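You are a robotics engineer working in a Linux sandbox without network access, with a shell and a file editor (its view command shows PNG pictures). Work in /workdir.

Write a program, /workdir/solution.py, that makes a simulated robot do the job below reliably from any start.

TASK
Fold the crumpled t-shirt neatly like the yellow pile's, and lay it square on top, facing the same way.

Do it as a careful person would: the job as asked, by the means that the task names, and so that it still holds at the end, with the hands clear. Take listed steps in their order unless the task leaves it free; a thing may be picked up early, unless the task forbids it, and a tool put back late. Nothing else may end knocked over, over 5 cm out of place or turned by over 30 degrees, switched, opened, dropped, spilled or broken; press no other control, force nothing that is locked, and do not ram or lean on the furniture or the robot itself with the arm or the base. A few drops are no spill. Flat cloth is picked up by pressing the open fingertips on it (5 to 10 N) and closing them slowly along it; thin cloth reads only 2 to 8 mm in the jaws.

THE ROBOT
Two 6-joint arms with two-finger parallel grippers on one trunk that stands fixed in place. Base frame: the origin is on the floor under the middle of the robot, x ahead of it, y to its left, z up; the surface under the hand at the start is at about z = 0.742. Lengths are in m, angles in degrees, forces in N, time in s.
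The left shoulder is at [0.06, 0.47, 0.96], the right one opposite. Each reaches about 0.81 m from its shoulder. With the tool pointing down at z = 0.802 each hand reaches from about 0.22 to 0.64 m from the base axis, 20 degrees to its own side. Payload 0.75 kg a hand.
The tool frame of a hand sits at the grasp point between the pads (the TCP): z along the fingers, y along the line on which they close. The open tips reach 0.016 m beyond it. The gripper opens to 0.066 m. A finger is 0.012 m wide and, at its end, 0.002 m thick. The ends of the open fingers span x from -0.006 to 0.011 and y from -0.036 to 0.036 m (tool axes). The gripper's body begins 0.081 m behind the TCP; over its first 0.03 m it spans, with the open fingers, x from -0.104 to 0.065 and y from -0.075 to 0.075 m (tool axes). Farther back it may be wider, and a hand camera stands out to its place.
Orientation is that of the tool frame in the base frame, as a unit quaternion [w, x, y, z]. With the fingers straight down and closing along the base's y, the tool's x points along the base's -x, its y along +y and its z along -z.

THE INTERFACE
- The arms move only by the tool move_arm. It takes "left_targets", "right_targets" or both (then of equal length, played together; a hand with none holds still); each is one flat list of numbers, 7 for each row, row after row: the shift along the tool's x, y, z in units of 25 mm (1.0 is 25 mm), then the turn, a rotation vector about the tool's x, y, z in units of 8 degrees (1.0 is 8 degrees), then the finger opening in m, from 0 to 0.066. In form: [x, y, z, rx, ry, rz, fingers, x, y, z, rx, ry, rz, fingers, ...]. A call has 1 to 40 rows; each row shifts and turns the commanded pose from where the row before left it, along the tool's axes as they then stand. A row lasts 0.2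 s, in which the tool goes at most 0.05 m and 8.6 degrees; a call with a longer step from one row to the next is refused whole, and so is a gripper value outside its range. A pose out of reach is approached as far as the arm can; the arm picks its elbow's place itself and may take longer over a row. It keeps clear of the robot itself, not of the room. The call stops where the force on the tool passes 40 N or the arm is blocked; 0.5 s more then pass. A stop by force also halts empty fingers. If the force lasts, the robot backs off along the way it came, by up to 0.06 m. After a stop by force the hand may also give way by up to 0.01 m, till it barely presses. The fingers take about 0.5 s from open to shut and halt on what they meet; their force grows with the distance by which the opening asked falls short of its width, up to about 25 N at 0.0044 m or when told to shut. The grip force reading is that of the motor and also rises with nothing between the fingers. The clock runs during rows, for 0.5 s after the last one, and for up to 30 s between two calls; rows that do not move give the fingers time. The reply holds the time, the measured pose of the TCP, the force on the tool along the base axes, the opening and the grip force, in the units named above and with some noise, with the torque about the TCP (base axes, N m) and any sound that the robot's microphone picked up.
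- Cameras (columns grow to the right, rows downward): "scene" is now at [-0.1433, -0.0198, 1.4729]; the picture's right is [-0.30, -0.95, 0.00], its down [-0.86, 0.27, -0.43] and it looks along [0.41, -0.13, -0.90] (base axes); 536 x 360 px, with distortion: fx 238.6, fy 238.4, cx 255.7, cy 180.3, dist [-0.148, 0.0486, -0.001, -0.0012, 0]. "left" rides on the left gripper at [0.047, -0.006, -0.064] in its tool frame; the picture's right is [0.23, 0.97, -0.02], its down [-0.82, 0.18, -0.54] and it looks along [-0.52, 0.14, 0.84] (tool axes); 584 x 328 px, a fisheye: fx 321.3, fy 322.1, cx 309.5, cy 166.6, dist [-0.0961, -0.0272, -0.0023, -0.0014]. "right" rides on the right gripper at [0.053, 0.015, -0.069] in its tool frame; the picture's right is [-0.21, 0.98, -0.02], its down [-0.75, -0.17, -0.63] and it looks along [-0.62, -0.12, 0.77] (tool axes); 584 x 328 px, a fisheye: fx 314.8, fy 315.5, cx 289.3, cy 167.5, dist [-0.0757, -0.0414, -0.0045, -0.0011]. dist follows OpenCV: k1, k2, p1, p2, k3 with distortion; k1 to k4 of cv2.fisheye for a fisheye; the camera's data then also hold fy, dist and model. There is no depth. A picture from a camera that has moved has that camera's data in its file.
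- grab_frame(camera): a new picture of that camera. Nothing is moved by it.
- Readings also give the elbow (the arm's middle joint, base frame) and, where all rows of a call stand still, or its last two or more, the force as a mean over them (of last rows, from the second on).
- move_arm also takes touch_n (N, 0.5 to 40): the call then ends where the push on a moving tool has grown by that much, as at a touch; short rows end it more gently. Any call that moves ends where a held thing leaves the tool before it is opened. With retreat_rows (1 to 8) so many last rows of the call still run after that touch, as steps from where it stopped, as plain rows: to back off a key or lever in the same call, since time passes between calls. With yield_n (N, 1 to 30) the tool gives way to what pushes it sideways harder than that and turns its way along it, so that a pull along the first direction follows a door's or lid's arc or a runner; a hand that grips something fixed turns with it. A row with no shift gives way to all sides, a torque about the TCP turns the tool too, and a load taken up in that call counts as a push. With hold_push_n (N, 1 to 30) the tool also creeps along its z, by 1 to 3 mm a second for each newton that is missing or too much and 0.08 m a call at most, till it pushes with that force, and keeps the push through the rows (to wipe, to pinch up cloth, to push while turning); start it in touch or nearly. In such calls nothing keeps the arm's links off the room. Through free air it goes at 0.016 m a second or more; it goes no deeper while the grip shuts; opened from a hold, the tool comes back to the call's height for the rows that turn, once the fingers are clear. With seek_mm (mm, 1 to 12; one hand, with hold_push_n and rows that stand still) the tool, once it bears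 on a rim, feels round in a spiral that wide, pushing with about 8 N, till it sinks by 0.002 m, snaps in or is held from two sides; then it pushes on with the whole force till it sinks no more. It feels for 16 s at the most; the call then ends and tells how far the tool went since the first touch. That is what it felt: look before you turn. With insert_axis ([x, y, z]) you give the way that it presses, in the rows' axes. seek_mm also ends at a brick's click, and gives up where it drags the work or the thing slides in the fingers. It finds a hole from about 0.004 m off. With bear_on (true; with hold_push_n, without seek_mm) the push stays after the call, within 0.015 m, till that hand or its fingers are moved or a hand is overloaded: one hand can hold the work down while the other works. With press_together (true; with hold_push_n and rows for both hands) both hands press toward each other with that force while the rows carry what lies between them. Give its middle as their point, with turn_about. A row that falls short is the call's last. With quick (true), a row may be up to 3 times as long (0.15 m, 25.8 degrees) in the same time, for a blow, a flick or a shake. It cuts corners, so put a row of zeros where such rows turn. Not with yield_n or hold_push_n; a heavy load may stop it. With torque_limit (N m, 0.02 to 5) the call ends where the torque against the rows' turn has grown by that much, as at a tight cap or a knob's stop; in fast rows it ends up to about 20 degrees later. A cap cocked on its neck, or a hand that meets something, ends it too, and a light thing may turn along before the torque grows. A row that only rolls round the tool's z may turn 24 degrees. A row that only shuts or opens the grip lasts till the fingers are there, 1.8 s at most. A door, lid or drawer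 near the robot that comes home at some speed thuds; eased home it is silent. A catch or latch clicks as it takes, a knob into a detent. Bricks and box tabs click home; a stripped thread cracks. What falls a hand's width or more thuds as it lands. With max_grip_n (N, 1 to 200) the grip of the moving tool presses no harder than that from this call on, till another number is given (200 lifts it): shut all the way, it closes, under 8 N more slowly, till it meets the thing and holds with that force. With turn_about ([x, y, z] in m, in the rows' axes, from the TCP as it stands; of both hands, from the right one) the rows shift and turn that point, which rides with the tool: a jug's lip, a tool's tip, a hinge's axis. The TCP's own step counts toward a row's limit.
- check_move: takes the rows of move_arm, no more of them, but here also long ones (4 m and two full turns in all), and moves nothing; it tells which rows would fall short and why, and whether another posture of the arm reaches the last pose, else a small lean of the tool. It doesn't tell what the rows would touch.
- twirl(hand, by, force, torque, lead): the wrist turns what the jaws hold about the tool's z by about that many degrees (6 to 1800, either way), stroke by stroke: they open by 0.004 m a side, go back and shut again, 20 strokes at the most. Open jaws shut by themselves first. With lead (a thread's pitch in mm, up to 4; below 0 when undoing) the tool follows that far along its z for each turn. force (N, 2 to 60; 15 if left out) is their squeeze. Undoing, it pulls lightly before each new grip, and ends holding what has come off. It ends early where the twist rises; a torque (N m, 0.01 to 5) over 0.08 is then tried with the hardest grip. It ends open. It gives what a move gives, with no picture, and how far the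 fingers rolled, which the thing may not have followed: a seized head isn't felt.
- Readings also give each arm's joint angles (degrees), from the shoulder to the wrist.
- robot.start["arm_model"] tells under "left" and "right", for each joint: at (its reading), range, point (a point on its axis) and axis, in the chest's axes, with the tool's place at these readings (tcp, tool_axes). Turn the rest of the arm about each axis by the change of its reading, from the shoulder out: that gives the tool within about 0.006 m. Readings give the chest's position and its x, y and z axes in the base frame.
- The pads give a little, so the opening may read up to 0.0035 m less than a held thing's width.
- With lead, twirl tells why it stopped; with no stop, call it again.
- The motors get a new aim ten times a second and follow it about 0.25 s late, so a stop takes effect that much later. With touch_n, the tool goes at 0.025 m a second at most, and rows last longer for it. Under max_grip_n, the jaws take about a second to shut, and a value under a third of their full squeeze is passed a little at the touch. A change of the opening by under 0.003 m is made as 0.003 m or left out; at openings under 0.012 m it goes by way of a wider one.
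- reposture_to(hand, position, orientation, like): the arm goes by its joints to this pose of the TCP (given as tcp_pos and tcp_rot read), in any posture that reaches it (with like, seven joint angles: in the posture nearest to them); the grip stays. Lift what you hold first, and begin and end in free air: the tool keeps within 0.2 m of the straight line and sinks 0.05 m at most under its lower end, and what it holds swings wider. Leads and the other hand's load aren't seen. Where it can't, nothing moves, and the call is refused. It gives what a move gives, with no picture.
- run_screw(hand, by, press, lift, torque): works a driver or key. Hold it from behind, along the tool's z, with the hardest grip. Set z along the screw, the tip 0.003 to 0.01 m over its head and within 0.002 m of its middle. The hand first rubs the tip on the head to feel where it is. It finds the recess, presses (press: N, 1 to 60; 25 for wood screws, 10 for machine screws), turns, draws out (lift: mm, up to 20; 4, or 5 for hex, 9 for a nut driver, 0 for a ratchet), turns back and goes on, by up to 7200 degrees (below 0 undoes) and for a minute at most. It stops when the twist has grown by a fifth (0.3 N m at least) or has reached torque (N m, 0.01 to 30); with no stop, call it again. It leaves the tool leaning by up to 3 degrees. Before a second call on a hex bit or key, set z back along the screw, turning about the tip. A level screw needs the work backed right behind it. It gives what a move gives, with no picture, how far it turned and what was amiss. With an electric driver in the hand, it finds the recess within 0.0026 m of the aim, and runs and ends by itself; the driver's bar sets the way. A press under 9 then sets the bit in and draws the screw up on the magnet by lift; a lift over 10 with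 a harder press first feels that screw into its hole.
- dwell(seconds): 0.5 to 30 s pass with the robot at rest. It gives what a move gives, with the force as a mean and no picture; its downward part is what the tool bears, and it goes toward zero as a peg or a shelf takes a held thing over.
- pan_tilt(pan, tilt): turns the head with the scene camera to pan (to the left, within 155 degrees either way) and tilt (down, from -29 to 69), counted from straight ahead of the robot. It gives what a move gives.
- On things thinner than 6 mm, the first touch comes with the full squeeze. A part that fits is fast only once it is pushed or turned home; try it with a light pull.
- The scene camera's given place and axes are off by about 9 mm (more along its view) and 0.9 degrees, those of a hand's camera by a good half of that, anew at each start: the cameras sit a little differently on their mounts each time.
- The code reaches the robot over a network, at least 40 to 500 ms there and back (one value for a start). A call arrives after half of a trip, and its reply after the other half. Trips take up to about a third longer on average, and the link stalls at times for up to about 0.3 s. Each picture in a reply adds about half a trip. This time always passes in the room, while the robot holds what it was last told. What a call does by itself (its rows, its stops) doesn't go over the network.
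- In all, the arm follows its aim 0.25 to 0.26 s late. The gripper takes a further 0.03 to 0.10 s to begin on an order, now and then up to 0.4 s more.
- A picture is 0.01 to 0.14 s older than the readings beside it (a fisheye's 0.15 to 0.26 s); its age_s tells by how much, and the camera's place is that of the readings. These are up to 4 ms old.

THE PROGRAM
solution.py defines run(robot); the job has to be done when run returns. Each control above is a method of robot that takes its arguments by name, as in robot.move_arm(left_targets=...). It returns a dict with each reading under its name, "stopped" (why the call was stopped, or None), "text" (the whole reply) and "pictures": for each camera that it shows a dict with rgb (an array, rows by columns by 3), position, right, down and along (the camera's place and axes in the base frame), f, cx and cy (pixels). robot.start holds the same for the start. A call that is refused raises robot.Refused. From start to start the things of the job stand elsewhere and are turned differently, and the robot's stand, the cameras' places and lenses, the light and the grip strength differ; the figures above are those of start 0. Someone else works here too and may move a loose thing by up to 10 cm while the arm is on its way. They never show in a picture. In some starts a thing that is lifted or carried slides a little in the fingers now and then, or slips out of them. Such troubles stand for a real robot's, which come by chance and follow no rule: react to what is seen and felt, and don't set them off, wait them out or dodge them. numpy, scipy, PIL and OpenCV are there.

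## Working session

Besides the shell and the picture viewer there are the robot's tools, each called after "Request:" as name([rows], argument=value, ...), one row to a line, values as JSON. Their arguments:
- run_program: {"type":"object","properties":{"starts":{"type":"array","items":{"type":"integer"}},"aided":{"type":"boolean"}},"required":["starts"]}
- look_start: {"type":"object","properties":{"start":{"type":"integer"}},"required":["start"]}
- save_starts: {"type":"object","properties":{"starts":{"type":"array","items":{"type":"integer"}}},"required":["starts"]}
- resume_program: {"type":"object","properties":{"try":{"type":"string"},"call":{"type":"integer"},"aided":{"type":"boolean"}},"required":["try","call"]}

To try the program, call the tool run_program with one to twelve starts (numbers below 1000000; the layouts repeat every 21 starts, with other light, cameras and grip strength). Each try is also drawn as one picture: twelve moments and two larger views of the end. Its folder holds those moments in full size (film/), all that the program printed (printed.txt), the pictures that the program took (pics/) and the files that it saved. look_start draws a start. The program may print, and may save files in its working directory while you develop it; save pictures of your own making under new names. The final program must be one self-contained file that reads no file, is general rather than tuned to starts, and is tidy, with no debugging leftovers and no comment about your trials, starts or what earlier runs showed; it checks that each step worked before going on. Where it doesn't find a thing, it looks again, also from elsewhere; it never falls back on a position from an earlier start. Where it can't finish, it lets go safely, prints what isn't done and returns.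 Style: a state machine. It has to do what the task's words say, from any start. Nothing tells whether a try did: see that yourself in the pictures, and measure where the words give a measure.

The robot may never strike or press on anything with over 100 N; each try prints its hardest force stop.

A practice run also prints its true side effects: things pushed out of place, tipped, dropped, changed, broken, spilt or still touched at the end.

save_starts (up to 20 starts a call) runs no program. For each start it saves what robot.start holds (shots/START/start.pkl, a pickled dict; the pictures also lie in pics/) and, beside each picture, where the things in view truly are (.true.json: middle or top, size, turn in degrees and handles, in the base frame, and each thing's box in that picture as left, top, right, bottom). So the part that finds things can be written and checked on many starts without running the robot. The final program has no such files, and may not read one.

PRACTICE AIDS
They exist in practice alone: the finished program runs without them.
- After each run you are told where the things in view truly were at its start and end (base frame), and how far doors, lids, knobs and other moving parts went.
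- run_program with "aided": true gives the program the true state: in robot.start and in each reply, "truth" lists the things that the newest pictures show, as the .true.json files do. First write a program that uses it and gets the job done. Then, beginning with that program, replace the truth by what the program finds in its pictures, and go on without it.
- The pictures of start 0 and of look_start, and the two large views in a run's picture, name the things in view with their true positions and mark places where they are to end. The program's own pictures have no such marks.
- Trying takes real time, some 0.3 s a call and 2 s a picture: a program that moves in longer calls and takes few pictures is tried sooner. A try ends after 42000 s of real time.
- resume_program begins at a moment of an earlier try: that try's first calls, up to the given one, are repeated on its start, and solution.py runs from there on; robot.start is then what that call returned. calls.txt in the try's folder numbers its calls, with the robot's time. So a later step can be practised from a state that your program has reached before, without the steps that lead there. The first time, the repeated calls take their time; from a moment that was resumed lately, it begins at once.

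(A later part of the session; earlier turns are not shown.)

```bash
cd /workdir && cat src/20_camera.py src/30_cloth.py
```

```text
# ---------------------------------------------------------------- camera

def project(cam, points):
    """Pixels of base-frame points in the scene camera."""
    q = (np.asarray(points, float) - cam["position"]) @ np.array([cam["right"], cam["down"], cam["along"]]).T
    k1, k2, p1, p2, k3 = cam["dist"]
    a, b = q[..., 0] / q[..., 2], q[..., 1] / q[..., 2]
    r2 = a * a + b * b
    s = 1 + r2 * (k1 + r2 * (k2 + r2 * k3))
    x = a * s + 2 * p1 * a * b + p2 * (r2 + 2 * a * a)
    y = b * s + p1 * (r2 + 2 * b * b) + 2 * p2 * a * b
    return np.stack([cam["f"] * x + cam["cx"], cam["fy"] * y + cam["cy"]], -1)


def nudged(cam, turn, shift):
    rot = Rotation.from_rotvec(turn).as_matrix()
    return {**cam, "position": cam["position"] + shift, **{k: rot @ cam[k] for k in ("right", "down", "along")}}


def find_fingers(cam, empty_rgb, pos, rot, width):
    """How many pixels the open fingertips lie from where the readings put them, or None."""
    zoom, half, search = 4, 60, 24
    corner = np.round(project(cam, pos)).astype(int) - half
    centre = tuple(float(v) for v in corner + half - 0.5)
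    now, before = (cv2.getRectSubPix(np.ascontiguousarray(rgb), (2 * half, 2 * half), centre).astype(np.float32)
                   for rgb in (cam["rgb"], empty_rgb))
    darker = now.sum(2) < 0.7 * before.sum(2)
    if darker.sum() < 100:
        return None
    span = before - 0.9 * np.median(now[darker], 0)
    cover = np.clip((((before - now) * span).sum(2) / ((span * span).sum(2) + 50) - 0.15) / 0.75, 0, 1)
    cover = cv2.resize(cover.astype(np.float32), None, fx=zoom, fy=zoom)

    def draw(canvas, points):
        uv = (project(cam, pos + points @ rot.T) - corner + 0.5) * zoom - 0.5
        cv2.fillConvexPoly(canvas, cv2.convexHull(np.round(uv * 16).astype(np.int32)), 1, cv2.LINE_8, 4)

    def section(xs, thickness, z, side):
        return np.array([[x, side * (width / 2 + t), z] for x in xs for t in (0, thickness)])

    shape, weight = np.zeros((2,) + cover.shape, np.uint8)
    for side in (1, -1):
        tip, root = section((0.0, 0.005), 0.002, TIP, side), section((-0.014, 0.014), 0.02, -0.03, side)
        draw(shape, np.vstack([tip, root, root - 0.05 * UP]))
        draw(weight, np.vstack([tip, 0.4 * tip + 0.6 * root]))
    weight = cv2.dilate(weight, disc(14))
    x, y, w, h = cv2.boundingRect(weight)
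    shape = cv2.GaussianBlur(shape.astype(np.float32), (0, 0), 0.6 * zoom)[y:y + h, x:x + w]
    weight = weight[y:y + h, x:x + w].astype(np.float32)
    x0, y0 = max(x - search * zoom, 0), max(y - search * zoom, 0)
    window = cover[y0:y + h + search * zoom, x0:x + w + search * zoom]
    misfit, _, best, _ = cv2.minMaxLoc(cv2.matchTemplate(window, shape, cv2.TM_SQDIFF, mask=weight))
    return (np.array(best) + [x0 - x, y0 - y]) / zoom if misfit / weight.sum() < 0.11 else None


def fit_camera(cam, sightings):
    """The camera's true pose and each arm's offset, from sightings (hand, fingertips as read, pixel)."""
    def model(x):
        return nudged(cam, x[:3] * np.radians(0.9), x[3:6] * 0.009), {LEFT: x[6:8] * 0.005, RIGHT: x[8:] * 0.005}

    def misses(x):
        true_cam, offset = model(x)
        return np.array([project(true_cam, tip + at(offset[hand], 0)) - uv for hand, tip, uv in sightings])

    x = least_squares(lambda x: np.r_[misses(x).ravel() / 0.5, x], np.zeros(10), loss="soft_l1", f_scale=2).x
    return *model(x), float(np.median(np.linalg.norm(misses(x), axis=1)))


def disc(radius):
    return cv2.getStructuringElement(cv2.MORPH_ELLIPSE, (2 * radius + 1, 2 * radius + 1))


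# ---------------------------------------------------------------- the table from above

CELL = 0.0025
GRID = np.stack(np.meshgrid(np.arange(0.12, 1.0, CELL), np.arange(-0.82, 0.72, CELL), indexing="ij"), -1)


def cells_to_xy(cells):
    """Base-frame places of OpenCV (column, row) points of a top view."""
    return GRID[0, 0] + np.reshape(cells, (-1, 2))[:, ::-1] * CELL


def filled(polygon):
    cells = np.round((np.asarray(polygon) - GRID[0, 0])[:, ::-1] / CELL).astype(np.int32)
    return cv2.fillPoly(np.zeros(GRID.shape[:2], np.uint8), [cells], 1) > 0


def grown(mask, cells):
    change = cv2.dilate if cells > 0 else cv2.erode
    return change(mask.astype(np.uint8), disc(abs(cells))) > 0


def blobs(mask, least_area):
    """Connected parts, the largest first."""
    labels, count = ndimage.label(mask)
    sizes = np.bincount(labels.ravel(), minlength=count + 1)[1:] * CELL ** 2
    return [labels == i + 1 for i in np.argsort(-sizes) if sizes[i] >= least_area]


def outline_of(mask):
    contours, _ = cv2.findContours(mask.astype(np.uint8), cv2.RETR_EXTERNAL, cv2.CHAIN_APPROX_NONE)
    return cells_to_xy(max(contours, key=len))


def hull_of(points):
    return cv2.convexHull(np.asarray(points, np.float32))[:, 0].astype(float)


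def area_of(mask):
    return mask.sum() * CELL ** 2


class TopView:
    """A scene picture redrawn on a level plane, sorted by colour."""

    def __init__(self, cam, z):
        self.cam, self.z = cam, z
        uv = project(cam, np.dstack([GRID, np.full(GRID.shape[:2], z)])).astype(np.float32)
        self.rgb = cv2.GaussianBlur(cv2.remap(cam["rgb"].astype(np.float32), uv[..., 0], uv[..., 1], cv2.INTER_LINEAR), (0, 0), 0.7)
        r, g, b = np.moveaxis(self.rgb / (self.rgb.sum(2, keepdims=True) + 15), 2, 0)
        mats = blobs(grown(grown((b - r > 0.06) & (self.rgb[..., 2] > 0.7 * np.percentile(self.rgb[..., 2], 60)), -2), 2), 0.03)
        if not mats:
            raise Setback("the table is not in view")
        mat = np.any(mats, axis=0)
        self.table = filled(hull_of(GRID[mat]))
        warm = (r - b > 0.09) & (g - b > 0.055) & grown(self.table, 4)
        if not warm.any():
            raise Setback("no shirt is in view")
        self.red = (r > 1.35 * np.median(r[warm] / g[warm]) * g) & (r - b > 0.09)
        self.yellow = warm & ~self.red
        dim = self.rgb[..., 0] < 0.72 * np.median(self.rgb[warm][:, 0])
        self.dark = dim & ~warm & ~self.red & (b - g < np.median((b - g)[mat]) - 0.035)

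    def cloth(self, leave_out=None):
        """Pieces of yellow cloth with their prints, the largest first."""
        yellow = self.yellow if leave_out is None else self.yellow & ~leave_out
        pieces = []
        for blob in blobs(grown(grown(yellow, -2), 2), 0.006):
            inside = filled(hull_of(outline_of(blob)))
            printed = grown(grown((self.red | self.dark) & inside, -2), 3) & inside
            piece = ndimage.binary_fill_holes(blob | printed | (yellow & grown(blob, 2)))
            pieces.append(blobs(piece, 0)[0])
        return pieces

    def prints(self, cloth):
        """The chest prints on some cloth, each as a frame at its sun, facing the collar, and the mask of its hills."""
        found = []
        for blob in blobs(self.red & cloth, 0.0003):
            sun = np.array(cv2.minEnclosingCircle(GRID[blob].astype(np.float32))[0])
            hills = blobs(self.dark & grown(cloth, -3) & (np.linalg.norm(GRID - sun, axis=2) < 0.1), 0.0012)
            if hills:
                found.append((Frame(sun, heading(sun - GRID[hills[0]].mean(0))), hills[0]))
        return found

    def seen_at(self, points, z):
        """Where points of height z appear in this view."""
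        eye = self.cam["position"]
        return eye[:2] + (np.asarray(points) - eye[:2]) * (eye[2] - self.z) / (eye[2] - z)


# ---------------------------------------------------------------- the pile

# A folded shirt's top in its own frame (toward the collar, to its left), up to scale.
FOLDED_SIZE = np.array([0.231, 0.191])
FOLDED_HALF = [(0.087, 0.0), (0.101, 0.052), (0.091, 0.064), (0.083, 0.089), (-0.105, 0.089), (-0.115, 0.075)]
FOLDED_OUTLINE = np.array(FOLDED_HALF + [(u, -v) for u, v in FOLDED_HALF[:0:-1]])
PRINT_SUN = np.array([-0.009, 0.0])
PRINT_HILLS = np.array([(-0.074, 0.056), (-0.029, 0.028), (-0.029, 0.014), (-0.048, -0.003), (-0.027, -0.02), (-0.074, -0.059)])


def resampled(polygon, spacing):
    closed = np.vstack([polygon, polygon[:1]])
    return np.vstack([np.linspace(a, b, int(np.linalg.norm(b - a) / spacing) + 1, endpoint=False)
                      for a, b in zip(closed, closed[1:])])


def depth_map(mask):
    """A function that tells how far inside the mask points lie (negative: outside)."""
    inner, outer = (cv2.distanceTransform(m.astype(np.uint8), cv2.DIST_L2, 5) for m in (mask, ~mask))
    depth = np.where(mask, inner - 0.5, 0.5 - outer).astype(float) * CELL
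    return lambda points: ndimage.map_coordinates(depth, ((np.atleast_2d(points) - GRID[0, 0]) / CELL).T, order=1, mode="nearest")


class Box(Frame):
    """A rectangle on the table; its size is length, width."""

    def __init__(self, centre, facing, size):
        super().__init__(centre, facing)
        self.size = np.asarray(size, float)
        self.corners = self.place(self.size / 2 * [(1, 1), (-1, 1), (-1, -1), (1, -1)])

    def cover(self, view, low, high):
        """The part of a view taken up by this rectangle between two heights."""
        return filled(hull_of(np.vstack([view.seen_at(self.corners, low), view.seen_at(self.corners, high)])))


def find_piles(view):
    """The folded shirts whose print and outline show in a view of their tops' plane, the clearest first."""
    pieces = view.cloth()
    if not pieces:
        return []
    cloth = np.any(pieces, axis=0)
    in_cloth = depth_map(cloth)
    rim, ridge = resampled(FOLDED_OUTLINE, 0.01), resampled(PRINT_HILLS, 0.008)
    outward = np.array([unit(v) for v in np.roll(rim, -1, 0) - np.roll(rim, 1, 0)]) @ turn2(-90).T
    found = []
    for sun, hills in view.prints(cloth):
        in_hills = depth_map(hills)
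        skyline = outward @ turn2(sun.facing).T @ unit(sun.centre - view.cam["position"][:2]) > 0.15

        def misses(x):
            top, scale = Frame(x[:2], np.degrees(x[2])), x[3]
            depth = in_cloth(top.place(scale * rim))
            return np.r_[np.where(skyline, depth, np.minimum(depth, 0)), in_hills(top.place(scale * ridge)),
                         4 * (top.place(scale * PRINT_SUN) - sun.centre)]

        fit = least_squares(misses, [*sun.centre, np.radians(sun.facing), 1.0], loss="cauchy", f_scale=0.003, x_scale=[1, 1, 10, 10])
        misfit = np.minimum(np.abs(fit.fun), 0.01).mean()
        if misfit < 0.003 and 0.85 < fit.x[3] < 1.15:
            found.append((misfit, Box(fit.x[:2], np.degrees(fit.x[2]), fit.x[3] * FOLDED_SIZE)))
    return [pile for _, pile in sorted(found, key=lambda f: f[0])]


# ---------------------------------------------------------------- the loose shirt

# A flat t-shirt in its own frame (from the hem to the collar, to its side), up to scale and shear.
SHIRT_LENGTH = 0.41
HEM, ARMPIT, CUFF, SHOULDER_SEAM = (0.0, 0.145), (0.215, 0.145), (0.255, 0.225), (0.365, 0.135)
SHIRT_HALF = [HEM, ARMPIT, (0.205, 0.18), CUFF, (0.32, 0.18), SHOULDER_SEAM, (0.395, 0.065), (SHIRT_LENGTH, 0.052)]
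SHIRT_OUTLINE = resampled(np.array(SHIRT_HALF + [(0.398, 0.0)] + [(u, -v) for u, v in SHIRT_HALF[::-1]]), 0.025)
SHIRT_MIDDLE, SHIRT_SUN, SHIRT_AREA = np.array([0.205, 0.0]), np.array([0.299, 0.0]), 0.128
RAYS = np.array([direction(a) for a in np.arange(0, 360, 4)])


def radii(starts, ends):
    """How far each ray from the origin goes until it has crossed the last of these segments."""
    edge = ends - starts
    cross = np.outer(RAYS[:, 0], edge[:, 1]) - np.outer(RAYS[:, 1], edge[:, 0]) + 1e-12
    reach = (starts[:, 0] * edge[:, 1] - starts[:, 1] * edge[:, 0]) / cross
    share = (np.outer(RAYS[:, 1], starts[:, 0]) - np.outer(RAYS[:, 0], starts[:, 1])) / cross
    return np.where((share >= -1e-6) & (share <= 1 + 1e-6), reach, 0).max(1)


def past_crease(points, crease):
    return (np.asarray(points) - SHIRT_MIDDLE) @ direction(np.degrees(crease[0])) - crease[1]


def creased(points, crease):
    """Shirt points about its middle, with all that lies past a crease (angle, distance) turned over."""
    over = np.maximum(past_crease(points, crease), 0)
    return np.asarray(points) - SHIRT_MIDDLE - 2 * np.multiply.outer(over, direction(np.degrees(crease[0])))


def creased_edges(crease):
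    """The segments that bound a shirt with one crease."""
    past = past_crease(SHIRT_OUTLINE, crease)
    cuts = np.flatnonzero(past * np.roll(past, -1) < 0)
    share = (past[cuts] / (past[cuts] - np.roll(past, -1)[cuts]))[:, None]
    on_crease = SHIRT_OUTLINE[cuts] * (1 - share) + np.roll(SHIRT_OUTLINE, -1, 0)[cuts] * share
    loop, chord = creased(np.insert(SHIRT_OUTLINE, cuts + 1, on_crease, axis=0), crease), on_crease - SHIRT_MIDDLE
    return np.vstack([loop, chord]), np.vstack([np.roll(loop, -1, 0), np.roll(chord, -1, 0)])


def profile_centre(starts, ends):
    centre = starts.mean(0)
    for _ in range(3):
        r = radii(starts - centre, ends - centre)
        centre = centre + 2 / 3 * (r ** 3) @ RAYS / (r ** 2).sum()
    return centre


@functools.cache
def crease_library():
    creases = [(0.0, 1.0)] + [(a, d) for a in np.radians(np.arange(0, 360, 10)) for d in np.arange(0.008, 0.21, 0.016)]
    library = []
    for crease in creases:
        starts, ends = creased_edges(crease)
        centre = profile_centre(starts, ends)
        library.append((crease, centre, radii(starts - centre, ends - centre)))
    return library


class Lie:
    """One reading of how the shirt lies: its place, turn, stretch and shear, and one crease."""

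    def __init__(self, x):
        self.x, self.crease, self.cost = x, x[6:8], 0.0
        self.axes = turn2(np.degrees(x[2])) @ np.array([[1 + x[3], x[5]], [x[5], 1 + x[4]]])

    def place(self, points):
        return self.x[:2] + creased(points, self.crease) @ self.axes.T

    def clearance(self, point):
        """How far a point of the shirt lies from the layer across the crease (negative: overlapped)."""
        twin = np.asarray(point) - 2 * past_crease(point, self.crease) * direction(np.degrees(self.crease[0]))
        return -cv2.pointPolygonTest(SHIRT_OUTLINE.astype(np.float32), tuple(float(v) for v in twin), True)


def read_lies(outline, sun):
    """Readings of the shirt's outline (and of its print's sun, if seen), the best first."""
    rim, library = outline[::3], crease_library()
    centre = profile_centre(rim, np.roll(rim, -1, 0))
    seen = radii(rim - centre, np.roll(rim, -1, 0) - centre)
    profiles = np.array([profile for _, _, profile in library])
    suns = np.array([creased(SHIRT_SUN, crease) - middle for crease, middle, _ in library])
    shrink = np.clip(seen.mean() / profiles.mean(1), 0.92, 1.02)[:, None]
    step = 360 / len(RAYS)
    rough = np.array([np.abs(np.roll(seen, -k) - shrink * profiles).mean(1) for k in range(len(RAYS))])
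    if sun is not None:
        rough += 0.08 * np.array([np.linalg.norm(centre + suns @ turn2(k * step).T - sun, axis=1) for k in range(len(RAYS))])

    def misses(x):
        lie = Lie(x)
        starts, ends = (x[:2] - centre + p @ lie.axes.T for p in creased_edges(lie.crease))
        print_miss = np.zeros(2) if sun is None else (lie.place(SHIRT_SUN) - sun) / 0.008
        return np.r_[(radii(starts, ends) - seen) / 0.006, np.tile(print_miss, 3), np.tile((x[3:6] + [0.01, 0.02, 0]) / 0.045, 4)]

    def guess(turn, entry):
        crease, middle, _ = library[entry]
        return Lie(np.array([*(centre - turn2(turn * step) @ middle), np.radians(turn * step), -0.02, -0.02, 0, *crease]))

    marks = np.array([HEM, CUFF, np.multiply(HEM, [1, -1]), np.multiply(CUFF, [1, -1])])
    guesses = [guess(int(rough[:, 0].argmin()), 0)]
    for index in np.argsort(rough, axis=None)[:600]:
        new = guess(*np.unravel_index(index, rough.shape))
        if len(guesses) < 14 and all(np.abs(new.place(marks) - old.place(marks)).max() > 0.07 for old in guesses):
            guesses.append(new)
    lies = []
    for first in guesses:
        fit = least_squares(misses, first.x, loss="soft_l1", x_scale=[1, 1, 5, 5, 5, 5, 8, 1], max_nfev=20, ftol=1e-3)
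        lies.append(Lie(fit.x))
        lies[-1].cost = fit.cost
    return sorted(lies, key=lambda lie: lie.cost)


# Places to pinch along one side of the shirt; None where that part doesn't lie free.
Side = collections.namedtuple("Side", "shoulder cuff hem")


class Shirt:
    """The loose shirt as a top view shows it."""

    def __init__(self, view, mask):
        self.mask, self.outline, self.area, self.depth = mask, outline_of(mask), area_of(mask), depth_map(mask)
        self.sun = next((sun for sun, _ in view.prints(mask)), None)

    def just_inside(self, point, inset=0.018):
        cloth = GRID[self.mask]
        return point + inset * unit(cloth[np.linalg.norm(cloth - point, axis=1) < 0.05].mean(0) - point)

    def far_end(self, origin):
        return self.just_inside(self.outline[np.linalg.norm(self.outline - origin, axis=1).argmax()])

    def corners(self):
        """Places just inside the outline's corners, the sharpest first."""
        share = cv2.filter2D(self.mask.astype(np.float32), -1, disc(12) / disc(12).sum())
        bluntness = share[tuple(np.round((self.outline - GRID[0, 0]) / CELL).astype(int).T)]
        tips = []
        for point in self.outline[np.argsort(bluntness)]:
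            if len(tips) < 5 and all(np.linalg.norm(point - tip) > 0.07 for tip in tips):
                tips.append(point)
        return [self.just_inside(tip) for tip in tips]

    def side_corners(self):
        """The two of the sharpest corners that lie farthest to either side, the left one first."""
        pairs = itertools.combinations(self.corners()[:3], 2)
        pair = max(pairs, key=lambda p: 2 * abs(p[0][1] - p[1][1]) + np.linalg.norm(p[0] - p[1]))
        return sorted(pair, key=lambda corner: -corner[1])

    def sides(self):
        """Both sides, if the outline can be read. Laying the shirt out from the first one brings its print up."""
        if self.area < 0.48 * SHIRT_AREA:
            return []
        lie, flat = read_lies(self.outline, self.sun and self.sun.centre)[0], self.area > 0.86 * SHIRT_AREA
        if lie.cost > (220 if flat else 140):
            return []
        inner = outline_of(grown(self.mask, -6))

        def free(point, clearance):
            return lie.clearance(point) > clearance and abs(self.depth(lie.place(point))[0]) < 0.035

        def nearest(point):
            return inner[np.linalg.norm(inner - lie.place(point), axis=1).argmin()]

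        def tip(point, inward):
            near = self.outline[np.linalg.norm(self.outline - lie.place(point), axis=1) < 0.07]
            return self.just_inside(near[(near @ (lie.place(point) - lie.place(point + 0.004 * inward))).argmax()], 0.027)

        return [Side(nearest(SHOULDER_SEAM * s) if free(SHOULDER_SEAM * s, -0.03 if flat else 0.02) else None,
                     tip(CUFF * s, [0, -1] * s) if free(CUFF * s, -0.035) else None,
                     tip(HEM * s, [1, -1] * s) if free(HEM * s, -0.035) else None)
                for s in np.array([[1, 1], [1, -1]])[::1 if self.sun else -1]]

    def waist(self):
        """The left and right ends of the crease that halves the shirt, if it lies flat with its print up."""
        if self.sun is None or self.area < 0.85 * SHIRT_AREA:
            return None
        hems = np.array([self.outline[(self.sun.local(self.outline) @ [-1, side]).argmax()] for side in (1, -1)])
        body = Frame(hems.mean(0), heading(hems[0] - hems[1]) - 90)
        u, v = body.local(GRID[self.mask]).T
        below_sleeves = v[np.abs(u - 0.36 * u.max()) < CELL]
        left, right = below_sleeves.max(), below_sleeves.min()
        print("FLAT", np.array([u.max(), np.linalg.norm(hems[0] - hems[1]), left, right]), body.local(self.sun.centre), round(self.area, 3))
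        if abs(u.max() - SHIRT_LENGTH) > 0.045 or left - right < 1.85 * HEM[1] or abs(body.local(self.sun.centre)[1]) > 0.035:
            return None
        return body.place([(u.max() / 2, left - 0.018), (u.max() / 2, right + 0.018)])

    def fold_line(self, half_width):
        """The shoulder and waist ends of the crease right of the middle, if the shirt lies halved with its print up."""
        if self.sun is None:
            return None
        u, v = self.sun.local(self.outline).T
        waist = (u < -0.07) & (np.abs(v) < 0.11)
        if waist.sum() < 30:
            return None
        body = Frame(self.sun.centre, self.sun.facing - np.degrees(np.arctan(np.polyfit(v[waist], u[waist], 1)[0])))
        u_cloth, v_cloth = body.local(GRID[self.mask]).T
        crease = u_cloth[np.abs(v_cloth + half_width) < CELL]
        return body.place([(crease.max() - 0.032, -half_width), (crease.min() + 0.02, -half_width)])

    def box(self):
        """The rectangle round a folded shirt, facing its collar, or None if its print doesn't show."""
        if self.sun is None:
            return None
        rim = resampled(hull_of(self.outline), 0.004)
        chords = (np.roll(rim, -8, 0) - rim) @ [1, 1j]
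        square = np.degrees(np.angle((chords ** 4 / np.abs(chords) ** 2).sum())) / 4
        axes = Frame(self.sun.centre, self.sun.facing + wrap(square - self.sun.facing, 90))
        low, high = np.percentile(axes.local(self.outline), [2, 98], axis=0)
        return Box(axes.place((low + high) / 2), wrap(axes.facing), high - low)
```

```bash
cd /workdir && cat dev/build.sh dev/wrap.py dev/x2.py dev/ids.py dev/ed.py dev/sum.sh; cat dev/piles.json | head -c 1500; ls runs | tail -14
```

```text
#!/bin/bash
# build.sh [experiment.py ...] : src + experiment + logging wrapper
cd /workdir; cat src/*.py "$@" dev/wrap.py > solution.py; python3 -m py_compile solution.py


# ======== practice logging ========
import pickle as _pickle, time as _time, builtins as _bi
np.set_printoptions(precision=3, suppress=True, linewidth=200)
_EV = []
def print(*a, **k):
    with open('log.txt', 'a') as f: _bi.print(*a, file=f)
def note(kind, **k):
    _EV.append(dict(kind=kind, **k)); _pickle.dump(_EV, open('ev.pkl', 'wb'))
class _Proxy:
    def __init__(s, r): s._r = r; s.n = 0; s.truth = None; s.t = r.start.get('t', 0); s.w0 = _time.time()
    def __getattr__(s, name):
        f = getattr(s._r, name)
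        if name in ('start', 'Refused'): return f
        def g(**k):
            r = f(**k); s.n += 1; s.t = r.get('t', s.t)
            if name == 'grab_frame':
                s.truth = r.get('truth')
            if name == 'move_arm':
                hs = [h for h in HANDS if h + '_targets' in k]
                odd = [l for l in r['text'].split('\n') if not l.startswith(('left_', 'right_', 'chest', 'head', 't:', 'left joints', 'right joints', 'stops so far'))]
                print(f"  #{s.n} t={s.t} w={_time.time()-s.w0:.0f} rows={len(k[hs[0]+'_targets'])//7}", {a: b for a, b in k.items() if 'targets' not in a} or '', odd or '')
                for h in hs:
                    A = _ARMS[0]
                    print('      ', h[0], 'goal', A.goal[h][:5], 'err', np.round((np.array(r[h+'_tcp_pos']) - A.sent[h][0]) * 1e3), 'F', r[h+'_ft_force'], 'w', r[h+'_gripper_width'], r[h+'_grasp_force'], 'J', [round(j) for j in r.get(h+'_joint angles', [])])
            return {a: b for a, b in r.items() if a != 'truth'}
        return g
_ARMS = []
_ai = Arms.__init__
def _ai2(s, r): _ai(s, r); _ARMS[:] = [s]
Arms.__init__ = _ai2
_bp = Bench.picture
def _bp2(s):
    c = _bp(s)
    if s.cam is not None:
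        import sys
        who = '/'.join(sys._getframe(i).f_code.co_name for i in (2, 1))
        print(f'  picture {len(_EV)} call #{s.robot.n} {who}')
        note('pic', who=who, cam=c, zt=s.table_z, ph=PILE_HEIGHT, off=s.arms.offset, truth=s.robot.truth, n=s.robot.n, t=s.robot.t, goal=dict(s.arms.goal), sent=dict(s.arms.sent),
             pile=None if s.pile is None else (s.pile.centre, s.pile.facing, s.pile.size), memo=_memo())
    return c
Bench.picture = _bp2
_pi = Bench.pinch
def _pi2(s, grips, *a, **k):
    print('  pinch', grips, a, k); note('pinch', grips={h: (g[:2], *g[2:]) for h, g in grips.items()}); return _pi(s, grips, *a, **k)
Bench.pinch = _pi2
_JOB = []
def _memo():
    if not _JOB: return None
    return {k: (('Box', v.centre, v.facing, v.size) if isinstance(v, Box) else v.copy() if hasattr(v, 'copy') else v) for k, v in _JOB[0].__dict__.items() if k not in ('bench', 'grips')}
def _logged(name):
    f = getattr(Job, name)
    def g(s):
        _JOB[:] = [s]; print('STATE', name, 'call', s.bench.robot.n, 'wall', round(_time.time() - s.bench.robot.w0))
        if name in globals().get('LIMITS', {}) and s.visits[name] > LIMITS[name]: raise Failure('dev limit ' + name)
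        return f(s)
    g.__name__ = name; setattr(Job, name, g)
import inspect as _in
for _n, _f in list(vars(Job).items()):
    if _in.isfunction(_f) and _f.__code__.co_argcount == 1 and _n != 'run': _logged(_n)
_bx = Shirt.box
def _bx2(s):
    b = _bx(s)
    if b: print('BOX', b.centre, round(b.facing, 1), b.size, 'sun', b.local(s.sun.centre), 'fill', round(s.area / b.size.prod(), 3))
    return b
Shirt.box = _bx2
_run = run
def run(robot):
    try: _run(_Proxy(robot))
    except Exception:
        import traceback; print(traceback.format_exc()); _bi.print('CRASH')
def truth_piles(b):
    return [(np.round(t['centre'], 3).tolist(), t['yaw'] + 90, t.get('tilt')) for t in (b.robot.truth or []) if t['name'].startswith('folded yellow')]
def run(robot):
    job = Job(robot); b = job.bench; A = b.arms
    job.survey(); shirt = b.look(); home = b.pile
    print('HOME', home.centre, home.facing, truth_piles(b))
    b.pinch({LEFT: b.grip(LEFT, shirt.side_corners()[0])})
    b.carry({LEFT: [changed(A.goal[LEFT], z=b.table_z + 0.1), b.over((0.62, 0.25), 0.3, -20), b.over((0.64, 0.55), 0.1, 0)]}, speed=0.24)
    b.let_go(); b.look()
    def move(goal):
        for _ in range(5):
            if b.pile.within(goal, 0.01, 3.5): return
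            p = next_push(b.pile, goal, -0.125)
            try: b.push_pile(p)
            except Setback as s: print('SETBACK', s)
            b.look(); print('PUSH', p.toward, round(p.strain, 2), 'aim', p.end.centre, round(p.end.facing), 'miss', p.end.local(b.pile.centre), round(b.pile.facing - p.end.facing, 1), truth_piles(b))
    move(WORK_PLACE)
    def dry(name, paths):
        try: b.go(paths, leeway=0.0)
        except Setback as s: print('SETBACK', name, s)
    S = HALVING_PLACE
    g = {LEFT: b.grip(LEFT, S.place([0.02, -0.09]), S.facing), RIGHT: b.grip(RIGHT, S.place([0.17, -0.09]), S.facing, -16)}
    print('GRIPS', g)
    dry('pick', {h: [changed(g[h], z=g[h][2] + 0.12), changed(g[h], z=g[h][2] + 0.004)] for h in HANDS})
    end = Frame(b.pile.place([-0.012, -0.078]), b.pile.facing + 90); sw = b.pile.facing - S.facing
    for leg in ZIGZAG:
        dry('z', {h: [b.over(end.place([a, s * 0.078]), z + PILE_HEIGHT, g[h][3] + sw, g[h][4], 0.015) for a, z in leg] for h, s in zip(HANDS, (1, -1))})
    try: b.withdraw(HANDS, 0.03)
    except Setback as s: print('SETBACK withdraw', s)
    b.look(); print('AFTER', truth_piles(b))
    move(home)
    dry('half', {h: [b.over(S.place([a, s * 0.135]), z, S.facing - s * 90, 0, 0.015) for a, z in DOUBLE_OVER] for h, s in zip(HANDS, (1, -1))})
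    try: b.withdraw(HANDS, 0.03)
    except Setback as s: print('SETBACK withdraw', s)
    b.park()
_IDS = {2386: 0, 2381: 1, 2841: 2, 2405: 3, 2930: 4, 2500: 5, 2892: 6, 2910: 7, 2333: 8, 3140: 9, 2324: 10, 3333: 11, 2319: 12, 2758: 13, 2957: 14, 3066: 15, 2673: 16, 3117: 17, 2559: 18, 2766: 19}
def which(robot): return _IDS.get(int(robot.start['pictures']['scene']['f'] * 10 + 0.5), -1)
def sub(path, old, new):
    path='/workdir/'+path; s=open(path).read(); assert s.count(old)==1, (path, old, s.count(old)); open(path,'w').write(s.replace(old,new))
def cut(path, start, stop, new):
    path='/workdir/'+path; s=open(path).read(); assert s.count(start)==1,(start,s.count(start)); i=s.index(start); j=s.index(stop,i+1) if stop else len(s); open(path,'w').write(s[:i]+new+s[j:])
H,A,K,C,B,J=('src/00_head.py','src/10_arms.py','src/20_camera.py','src/30_cloth.py','src/40_bench.py','src/50_job.py')
#!/bin/bash
# sum.sh RUN : state sequences and messages
cd /workdir; date
for d in $(ls -dv runs/$1_start*); do echo "== ${d##*start}: $(grep -E '^STATE' $d/log.txt | awk '$2!="assess"{printf "%s ",$2}')"; grep -vE '^(STATE|  )' $d/log.txt | grep -v "pile: stop" | cut -c1-200; done
{"0": [[0.323, -0.268], 7.0], "1": [[0.505, -0.301], -5.0], "2": [[0.445, -0.505], 2.0], "4": [[0.351, -0.306], -28.0], "5": [[0.386, -0.427], -3.0], "6": [[0.321, -0.427], -19.0], "8": [[0.424, -0.266], 34.0], "9": [[0.392, -0.302], 10.0], "10": [[0.323, -0.483], -24.0], "11": [[0.47, -0.344], -5.0], "12": [[0.4, -0.508], -2.0], "13": [[0.463, -0.258], -10.0], "14": [[0.465, -0.431], -15.0], "15": [[0.329, -0.289], 19.0], "16": [[0.339, -0.306], 4.0], "17": [[0.463, -0.401], -7.0], "18": [[0.403, -0.37], -6.0], "19": [[0.304, -0.479], -13.0]}033_start4
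033_start5
033_start7
033_start8
034_start0
034_start1
034_start10
034_start13
034_start15
034_start19
034_start2
034_start3
034_start4
034_start8
```

```bash
cd /workdir && cat dev/mock.py dev/pick.py dev/grid.py dev/end.py dev/t12.py dev/x1.py dev/mkstate.py
```

```text
# mock.py RUN:ev ... : runs solution.py's Job on a kinematic stand-in that shows these pictures in turn
import sys,pickle,os,numpy as np
from scipy.spatial.transform import Rotation
os.makedirs('/tmp/mock',exist_ok=True)
pics=[pickle.load(open(f'/workdir/runs/{a.split(":")[0].replace("_","_start")}/ev.pkl','rb'))[int(a.split(':')[1])] for a in sys.argv[1:]]
G={}; exec(compile(open('/workdir/solution.py').read(),'/workdir/solution.py','exec'),G); os.chdir('/tmp/mock')
if os.path.exists('log.txt'): os.remove('log.txt')
class R:
    class Refused(Exception): pass
    start=pickle.load(open('/workdir/shots/0/start.pkl','rb'))
    def __init__(s): s.r={k:v for k,v in s.start.items() if k!='pictures'}; s.r.update(stopped=None,text=''); s.i=0
    def move_arm(s,**k):
        for h in ('left','right'):
            if h+'_targets' not in k: continue
            w,x,y,z=s.r[h+'_tcp_rot']; rot=Rotation.from_quat([x,y,z,w]); p=np.array(s.r[h+'_tcp_pos']); rows=np.reshape(k[h+'_targets'],(-1,7))
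            for row in rows:
                q=3 if k.get('quick') else 1
                assert np.linalg.norm(row[:3])*0.025<=0.05*q and np.linalg.norm(row[3:6])*8<=8.6*q and 0<=row[6]<=0.066
                p=p+rot.apply(row[:3]*0.025); rot=rot*Rotation.from_rotvec(row[3:6]*8,degrees=True)
            x,y,z,w=rot.as_quat(); s.r.update({h+'_tcp_pos':p,h+'_tcp_rot':[w,x,y,z],h+'_gripper_width':max(row[6],0.004)})
        s.r['t']=round(s.r['t']+0.2*len(rows)+0.6,1); return dict(s.r)
    def grab_frame(s,camera):
        s.i+=1; return dict(s.r,pictures={'scene':pics[s.i-1]['cam']})
    def pan_tilt(s,**k): return dict(s.r)
e=pics[0]
def survey(self):
    b=self.bench; b.cam,b.table_z,b.pile_height=e['cam'],e['zt'],e['ph']; self.surveyed=True; return self.assess
G['Job'].survey=survey
G['run'](R()); print(open('log.txt').read())
# pick.py RUNDIR:ev ... : large top views of chosen events
import sys; sys.path.insert(0,'/workdir/dev')
from env import *
ims=[]
res=float(os.environ.get('RES',0.001)); X=eval(os.environ.get('X','(0.2,0.72)')); Y=eval(os.environ.get('Y','(-0.22,0.38)'))
for a in sys.argv[1:]:
    r,i=a.split(':'); r=r.replace('_','_start'); ev=pickle.load(open(f'runs/{r}/ev.pkl','rb')); i=int(i); e=ev[i]
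    cv=Canvas(e['cam'],e['zt']+float(os.environ.get('DZ',0.012)),x=X,y=Y,res=res)
    g=np.percentile(cv.im,99); cv.im=np.clip(cv.im*(230/g),0,255).astype(np.uint8)
    lab(cv.im,f'{a}#{e["n"]}'); ims.append(cv.im)
    for t in (e['truth'] or []):
        if 'own_corners' in t and t.get('lies_open') is not None and os.environ.get('T'): cv.truth(t); print(a,{k:t[k] for k in ('corners','own_corners','neck','top_z')},e['zt'])
    for e2 in ev[i%len(ev)+1:]:
        if e2['kind']=='pic': break
        if e2['kind']=='pinch':
            for h,g in e2['grips'].items():
                if g is not None: cv.dot(g[0] if isinstance(g,tuple) else g[:2],(0,0,255) if h=='left' else (0,0,0),3)
sheet(ims,int(os.environ.get('COLS',3)),'m1.png')
# grid.py RUN skip : one column per start, one row per look after the first `skip`
import sys; sys.path.insert(0,'/workdir/dev')
from env import *
import re
run,skip=sys.argv[1],int(sys.argv[2]); res=float(os.environ.get('RES',0.002)); X=eval(os.environ.get('X','(0.2,0.74)')); Y=eval(os.environ.get('Y','(-0.2,0.4)'))
ds=sorted(glob.glob(f'runs/{run}_start*'),key=lambda d:int(d.split('start')[1]))
if sys.argv[3:]: ds=[f'runs/{run}_start{s}' for s in sys.argv[3:]]
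cols=[]
for d in ds:
    ev=pickle.load(open(d+'/ev.pkl','rb')); ims=[]; cv=None
    for i,e in enumerate(ev):
        if e['kind']=='pic':
            cv=Canvas(e['cam'],e['zt']+float(os.environ.get('DZ',0.012)),x=X,y=Y,res=res); cv.im=np.clip(cv.im*(230/np.percentile(cv.im,99)),0,255).astype(np.uint8)
            lab(cv.im,f'{d.split("start")[1]}:{i}#{e["n"]}'); ims.append(cv.im)
        if e['kind']=='pinch' and cv is not None:
            for h,g in e['grips'].items(): cv.dot(g[0],(0,0,255) if h=='left' else (0,0,0),2)
    cols.append(ims[skip:][:int(os.environ.get('N',99))])
n=max(map(len,cols)); C=int(os.environ.get('COLS',6)); blank=[c for c in cols if c][0][0]*0; out=[]
for k in range(0,len(cols),C):
    part=cols[k:k+C]+[[]]*(C-len(cols[k:k+C]))
    for r in range(max(map(len,part))): out+=[c[r] if r<len(c) else blank for c in part]
sheet(out,C,'m1.png')
import sys; sys.path.insert(0,'/workdir/dev')
from viz import *
ims=[]
for r in sys.argv[1:]:
    a=cv2.imread(sorted(glob.glob(f'runs/{r}/film/*.png'))[-1]); f=cv2.imread(f'runs/{r}/film.png')
    ims+=[cv2.resize(a[110:290,130:490],(800,400),interpolation=cv2.INTER_CUBIC),f[600:,640:]]
sheet(ims,2,'m1.png')
import sys,json; sys.path.insert(0,'/workdir/dev')
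from env import *
P=json.load(open('dev/piles.json')); P['3']=[[0.535,-0.43],0]; P['7']=[[0.53,-0.38],10]
WORK=Frame((0.372,-0.125),-15)
for k,(c,f) in P.items():
    out=k+': '
    for a,b in ((Frame(c,f),WORK),(WORK,Frame(c,f))):
        box=Box(a.centre,a.facing,(0.229,0.189))
        for _ in range(4):
            if box.within(b,0.01,3): break
            t=time.time(); p=next_push(box,b,-0.125); box=p.end
            out+=f'[{p.toward} {box.centre} {box.facing:.0f} s{p.strain:.2f} o{p.offset:.3f} c{p.cost():.1f}]'
        out+='  <>  '
    print(out,round(time.time()-t,2))
LIMITS = dict(draw_out=0, spread=0, spread_by_hem=3, fold_sides=2, fold_in_half=2, recover=3, open_heap=1)
_r0 = run
def run(robot):
    global Z_OPENING
    s = which(robot)
    if s in (0, 2, 4, 7, 11, 13): ZIGZAG[0][-1] = (-0.335, 0.165)
    if s in (0, 1, 4, 5, 11, 12): Z_OPENING = 0.055
    _r0(robot)
# mkstate.py RUNDIR EVINDEX : writes dev/state.py with the bench state at that picture, prints the call number
import sys,pickle,base64
ev=pickle.load(open(f'/workdir/runs/{sys.argv[1]}/ev.pkl','rb'))
i=int(sys.argv[2]); e=ev[i] if i>=0 else [x for x in ev if x['kind']=='pic'][i]
d={k:e[k] for k in ('zt','ph','off','goal','sent','pile','n')}; d['cam']={k:v for k,v in e['cam'].items() if k!='rgb'}; d['memo']=e.get('memo')
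open('/workdir/dev/state.py','w').write(f'''
import pickle as _p, base64 as _b
_ST = _p.loads(_b.b64decode({base64.b64encode(pickle.dumps(d))!r}))
def restore(b):
    s = _ST; b.cam, b.table_z, b.pile_height = s['cam'], s['zt'], s['ph']
    b.arms.offset, b.arms.goal, b.arms.sent = s['off'], {{h: np.r_[g, 0][:7] for h, g in s['goal'].items()}}, dict(s['sent'])
    b.pile = Box(*s['pile'][:2], s['pile'][2] * (FOLDED_SIZE if len(s['pile']) > 3 else 1)); b.robot.n = s['n']
def survey(self):
    restore(self.bench); self.surveyed = True
    for k, v in (_ST['memo'] or {{}}).items(): setattr(self, k, Box(*v[1:]) if isinstance(v, tuple) and v[:1] == ('Box',) else v)
    return getattr(self, globals().get('FIRST', 'assess'))
Job.survey = survey
''')
print('call',e['n'],'pile',e['pile'])
```

```bash
cd /workdir && for d in $(ls -dv runs/034_start*); do echo "== $d"; grep -E "^(HOME|PUSH|SETBACK|AFTER)" $d/log.txt | cut -c1-220; done
```

```text
== runs/034_start0
HOME [ 0.325 -0.265] 7.219744964556254 [([0.323, -0.268, 0.773], 7.0, 0)]
PUSH 90 0.75 aim [ 0.372 -0.125] -15 miss [-0.016  0.005] 1.0 []
PUSH -90 0.55 aim [ 0.358 -0.16 ] -14 miss [-0.008 -0.003] -3.3 []
PUSH 90 0.65 aim [ 0.372 -0.125] -15 miss [-0.004  0.005] 0.8 []
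AFTER []
PUSH -90 0.53 aim [ 0.325 -0.265] 7 miss [-0.002 -0.003] -6.4 [([0.322, -0.27, 0.773], 1.0, 0), ([0.333, -0.272, 0.752], 1.0, 0)]
PUSH -90 0.03 aim [ 0.324 -0.304] 1 miss [-0.008 -0.002] -5.3 [([0.313, -0.306, 0.773], -5.0, 0), ([0.324, -0.315, 0.752], -5.0, 0)]
PUSH 90 0.57 aim [ 0.325 -0.265] 7 miss [-0.006  0.017] -0.7 [([0.315, -0.251, 0.773], 7.0, 0)]
PUSH -90 0.78 aim [ 0.325 -0.265] 7 miss [-0.004 -0.005] -2.3 [([0.319, -0.272, 0.773], 5.0, 0), ([0.334, -0.27, 0.752], 5.0, 0)]
== runs/034_start1
HOME [ 0.501 -0.3  ] -5.418614489378783 []
PUSH 90 0.39 aim [ 0.507 -0.184] -20 miss [0.003 0.01 ] 4.8 []
PUSH 180 1.01 aim [ 0.447 -0.135] -15 miss [-0.015 -0.019] 6.2 []
PUSH 180 0.81 aim [ 0.369 -0.128] -13 miss [-0.014 -0.012] 8.0 []
PUSH -90 0.4 aim [ 0.353 -0.171] -15 miss [ 0.001 -0.004] 0.3 []
PUSH 90 0.27 aim [ 0.372 -0.125] -15 miss [-0.005  0.007] 4.5 []
SETBACK z a move fell short (out of reach)
AFTER []
PUSH -90 0.67 aim [ 0.399 -0.285] -3 miss [-0.003  0.004] 1.0 []
PUSH 0 0.48 aim [ 0.501 -0.3  ] -5 miss [0.01  0.016] 7.1 []
PUSH 90 0.34 aim [ 0.516 -0.235] -5 miss [-0.004  0.01 ] 5.3 []
PUSH -90 0.34 aim [ 0.501 -0.3  ] -5 miss [0.006 0.006] 1.6 []
== runs/034_start2
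HOME [ 0.452 -0.505] 3.0735936432777105 [([0.445, -0.505, 0.771], 2.0, 0), ([0.458, -0.496, 0.75], 0.0, 0)]
PUSH 90 0.72 aim [ 0.372 -0.125] -15 miss [ 0.061 -0.   ] -4.7 []
PUSH -180 0.38 aim [ 0.372 -0.125] -15 miss [-0.005  0.007] -11.2 []
PUSH -90 0.94 aim [ 0.369 -0.185] -21 miss [-0.018 -0.007] -8.4 []
PUSH 90 0.49 aim [ 0.372 -0.125] -15 miss [0.009 0.009] -5.4 []
PUSH -90 0.79 aim [ 0.375 -0.128] -17 miss [ 0.001 -0.004] -8.9 []
AFTER []
PUSH -90 0.87 aim [ 0.449 -0.508] 5 miss [-0.124  0.009] -25.5 [([0.318, -0.509, 0.771], -21.0, 0), ([0.327, -0.516, 0.75], -19.0, 0)]
PUSH 90 1.59 aim [ 0.385 -0.445] 15 miss [-0.03   0.011] -5.5 [([0.347, -0.444, 0.771], 9.0, 0), ([0.358, -0.439, 0.75], 9.0, 0)]
PUSH -90 0.83 aim [ 0.397 -0.515] 13 miss [-0.031 -0.008] -10.7 [([0.362, -0.528, 0.771], 2.0, 0), ([0.375, -0.524, 0.75], 2.0, 0)]
PUSH -90 1.0 aim [ 0.399 -0.589] 1 miss [-0.026 -0.01 ] -5.8 [([0.365, -0.595, 0.771], -5.0, 0), ([0.377, -0.592, 0.75], -4.0, 0)]
PUSH 90 0.63 aim [ 0.403 -0.509] -1 miss [-0.01   0.007] -5.7 [([0.386, -0.502, 0.771], -6.0, 0), ([0.395, -0.503, 0.75], -6.0, 0)]
== runs/034_start3
HOME [ 0.541 -0.421] 2.2454644457179955 [([0.543, -0.426, 0.768], 2.0, 0)]
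PUSH 90 0.62 aim [ 0.522 -0.206] -24 miss [-0.01   0.002] 9.0 []
PUSH 180 0.81 aim [ 0.372 -0.125] -15 miss [-0.004 -0.021] 6.2 []
PUSH 90 0.55 aim [ 0.369 -0.122] -13 miss [-0.003  0.005] 5.2 []
PUSH -90 0.75 aim [ 0.369 -0.128] -13 miss [-0.    -0.006] 1.8 []
PUSH 90 0.19 aim [ 0.369 -0.122] -13 miss [-0.001  0.004] 5.4 []
AFTER []
PUSH -90 0.36 aim [ 0.414 -0.431] 7 miss [-0.002  0.003] 3.7 [([0.413, -0.435, 0.768], 10.0, 0), ([0.425, -0.43, 0.747], 10.0, 0)]
PUSH 0 0.39 aim [ 0.541 -0.421] 2 miss [0.006 0.016] 7.5 []
PUSH 90 0.19 aim [ 0.541 -0.381] 6 miss [-0.005 -0.   ] 5.3 []
PUSH -90 0.45 aim [ 0.541 -0.421] 2 miss [ 0.001 -0.002] 3.0 [([0.543, -0.428, 0.768], 5.0, 0)]
== runs/034_start4
HOME [ 0.352 -0.303] -28.326152511098297 [([0.351, -0.306, 0.768], -28.0, 0), ([0.359, -0.303, 0.747], -31.0, 0)]
PUSH 90 0.64 aim [ 0.372 -0.125] -15 miss [0.048 0.006] -3.0 []
PUSH -180 0.72 aim [ 0.372 -0.125] -15 miss [-0.005  0.01 ] -7.1 []
PUSH -90 0.81 aim [ 0.37  -0.185] -15 miss [-0.015 -0.001] -6.6 []
PUSH 90 0.29 aim [ 0.372 -0.125] -15 miss [0.006 0.01 ] -3.7 []
PUSH -90 0.3 aim [ 0.375 -0.128] -17 miss [ 0. -0.] -5.7 []
AFTER []
PUSH -90 0.72 aim [ 0.352 -0.303] -28 miss [-0.019 -0.002] -8.7 [([0.333, -0.297, 0.768], -37.0, 0), ([0.339, -0.3, 0.747], -36.0, 0)]
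PUSH 90 0.4 aim [ 0.365 -0.263] -28 miss [0.    0.012] -4.3 []
PUSH -90 0.49 aim [ 0.352 -0.303] -28 miss [-0.013 -0.001] -8.0 [([0.339, -0.3, 0.768], -37.0, 0), ([0.345, -0.302, 0.747], -36.0, 0)]
PUSH 90 0.33 aim [ 0.371 -0.263] -28 miss [0.002 0.013] -4.3 []
PUSH -90 0.26 aim [ 0.352 -0.303] -28 miss [-0.01   0.001] -8.7 [([0.343, -0.299, 0.768], -37.0, 0), ([0.349, -0.302, 0.747], -36.0, 0)]
== runs/034_start8
HOME [ 0.425 -0.263] 33.723371112692185 []
PUSH 90 0.47 aim [ 0.372 -0.125] -15 miss [0.015 0.006] 0.2 []
PUSH -180 0.42 aim [ 0.375 -0.122] -16 miss [-0.001  0.002] -2.3 []
AFTER []
PUSH -90 0.36 aim [ 0.375 -0.298] 34 miss [ 0.009 -0.   ] -5.5 [([0.381, -0.297, 0.763], 28.0, 0)]
PUSH 0 0.58 aim [ 0.425 -0.263] 34 miss [ 0.015 -0.008] -7.5 []
PUSH 180 0.96 aim [ 0.425 -0.263] 34 miss [ 0.    -0.001] -2.8 []
== runs/034_start10
HOME [ 0.323 -0.477] -24.56004563234949 [([0.323, -0.483, 0.771], -24.0, 0), ([0.333, -0.481, 0.75], -27.0, 0)]
PUSH 90 0.47 aim [ 0.372 -0.125] -15 miss [0.024 0.002] 3.5 []
PUSH -180 0.34 aim [ 0.372 -0.125] -15 miss [-0.006 -0.004] -0.3 []
AFTER []
PUSH -90 0.52 aim [ 0.323 -0.477] -25 miss [-0.018 -0.001] -3.5 [([0.307, -0.476, 0.771], -28.0, 0), ([0.315, -0.482, 0.75], -26.0, 0)]
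PUSH 90 0.11 aim [ 0.336 -0.412] -23 miss [-0.005  0.012] 3.3 [([0.337, -0.404, 0.771], -19.0, 0), ([0.347, -0.416, 0.75], -19.0, 0)]
PUSH -90 0.49 aim [ 0.323 -0.477] -25 miss [-0.008 -0.002] -1.3 [([0.315, -0.481, 0.771], -26.0, 0), ([0.324, -0.488, 0.75], -26.0, 0)]
== runs/034_start13
HOME [ 0.465 -0.253] -9.74432967069994 []
== runs/034_start15
HOME [ 0.325 -0.287] 18.335929145773143 [([0.329, -0.289, 0.764], 19.0, 0)]
PUSH 90 0.91 aim [ 0.369 -0.122] -17 miss [-0.031  0.012] 4.2 []
PUSH -90 0.48 aim [ 0.343 -0.185] -12 miss [-0.01 -0.  ] -1.2 []
PUSH 90 0.81 aim [ 0.372 -0.125] -15 miss [-0.015  0.013] 4.3 []
PUSH -90 0.47 aim [ 0.361 -0.16 ] -13 miss [-0.006 -0.001] -0.7 []
PUSH 90 0.48 aim [ 0.372 -0.125] -15 miss [-0.007  0.013] 4.1 []
SETBACK z a move fell short (out of reach)
AFTER []
PUSH -90 0.7 aim [ 0.325 -0.287] 18 miss [ 0.01  -0.005] -0.1 [([0.341, -0.29, 0.764], 18.0, 0)]
PUSH 180 0.28 aim [ 0.328 -0.29 ] 19 miss [-0.014 -0.   ] 2.8 [([0.319, -0.296, 0.764], 22.0, 0), ([0.326, -0.298, 0.743], 22.0, 0)]
PUSH -90 0.17 aim [ 0.33 -0.33] 16 miss [-0.002 -0.005] -0.8 [([0.334, -0.336, 0.764], 16.0, 0), ([0.341, -0.334, 0.743], 15.0, 0)]
PUSH 90 0.46 aim [ 0.325 -0.287] 18 miss [-0.008  0.01 ] 3.1 [([0.319, -0.282, 0.764], 22.0, 0)]
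SETBACK a move fell short (out of reach)
PUSH -90 0.74 aim [ 0.322 -0.29 ] 19 miss [-0.004  0.011] 2.1 [([0.319, -0.282, 0.764], 22.0, 0), ([0.324, -0.283, 0.743], 21.0, 0)]
== runs/034_start19
HOME [ 0.305 -0.475] -13.293232630862622 [([0.304, -0.479, 0.774], -13.0, 0), ([0.314, -0.483, 0.753], -16.0, 0)]
PUSH 90 0.13 aim [ 0.372 -0.125] -15 miss [-0.002  0.   ] 5.6 []
PUSH -90 0.43 aim [ 0.37  -0.135] -12 miss [-0.001 -0.007] -0.2 []
PUSH 90 0.35 aim [ 0.372 -0.125] -15 miss [-0.002  0.004] 5.0 []
PUSH -90 0.87 aim [ 0.369 -0.128] -13 miss [ 0.003 -0.012] 0.5 []
PUSH 90 0.22 aim [ 0.372 -0.125] -15 miss [-0.002  0.003] 5.4 []
AFTER []
PUSH -90 0.03 aim [ 0.305 -0.475] -13 miss [ 0.006 -0.001] -0.1 [([0.31, -0.481, 0.774], -14.0, 0), ([0.323, -0.494, 0.753], -14.0, 0)]
```

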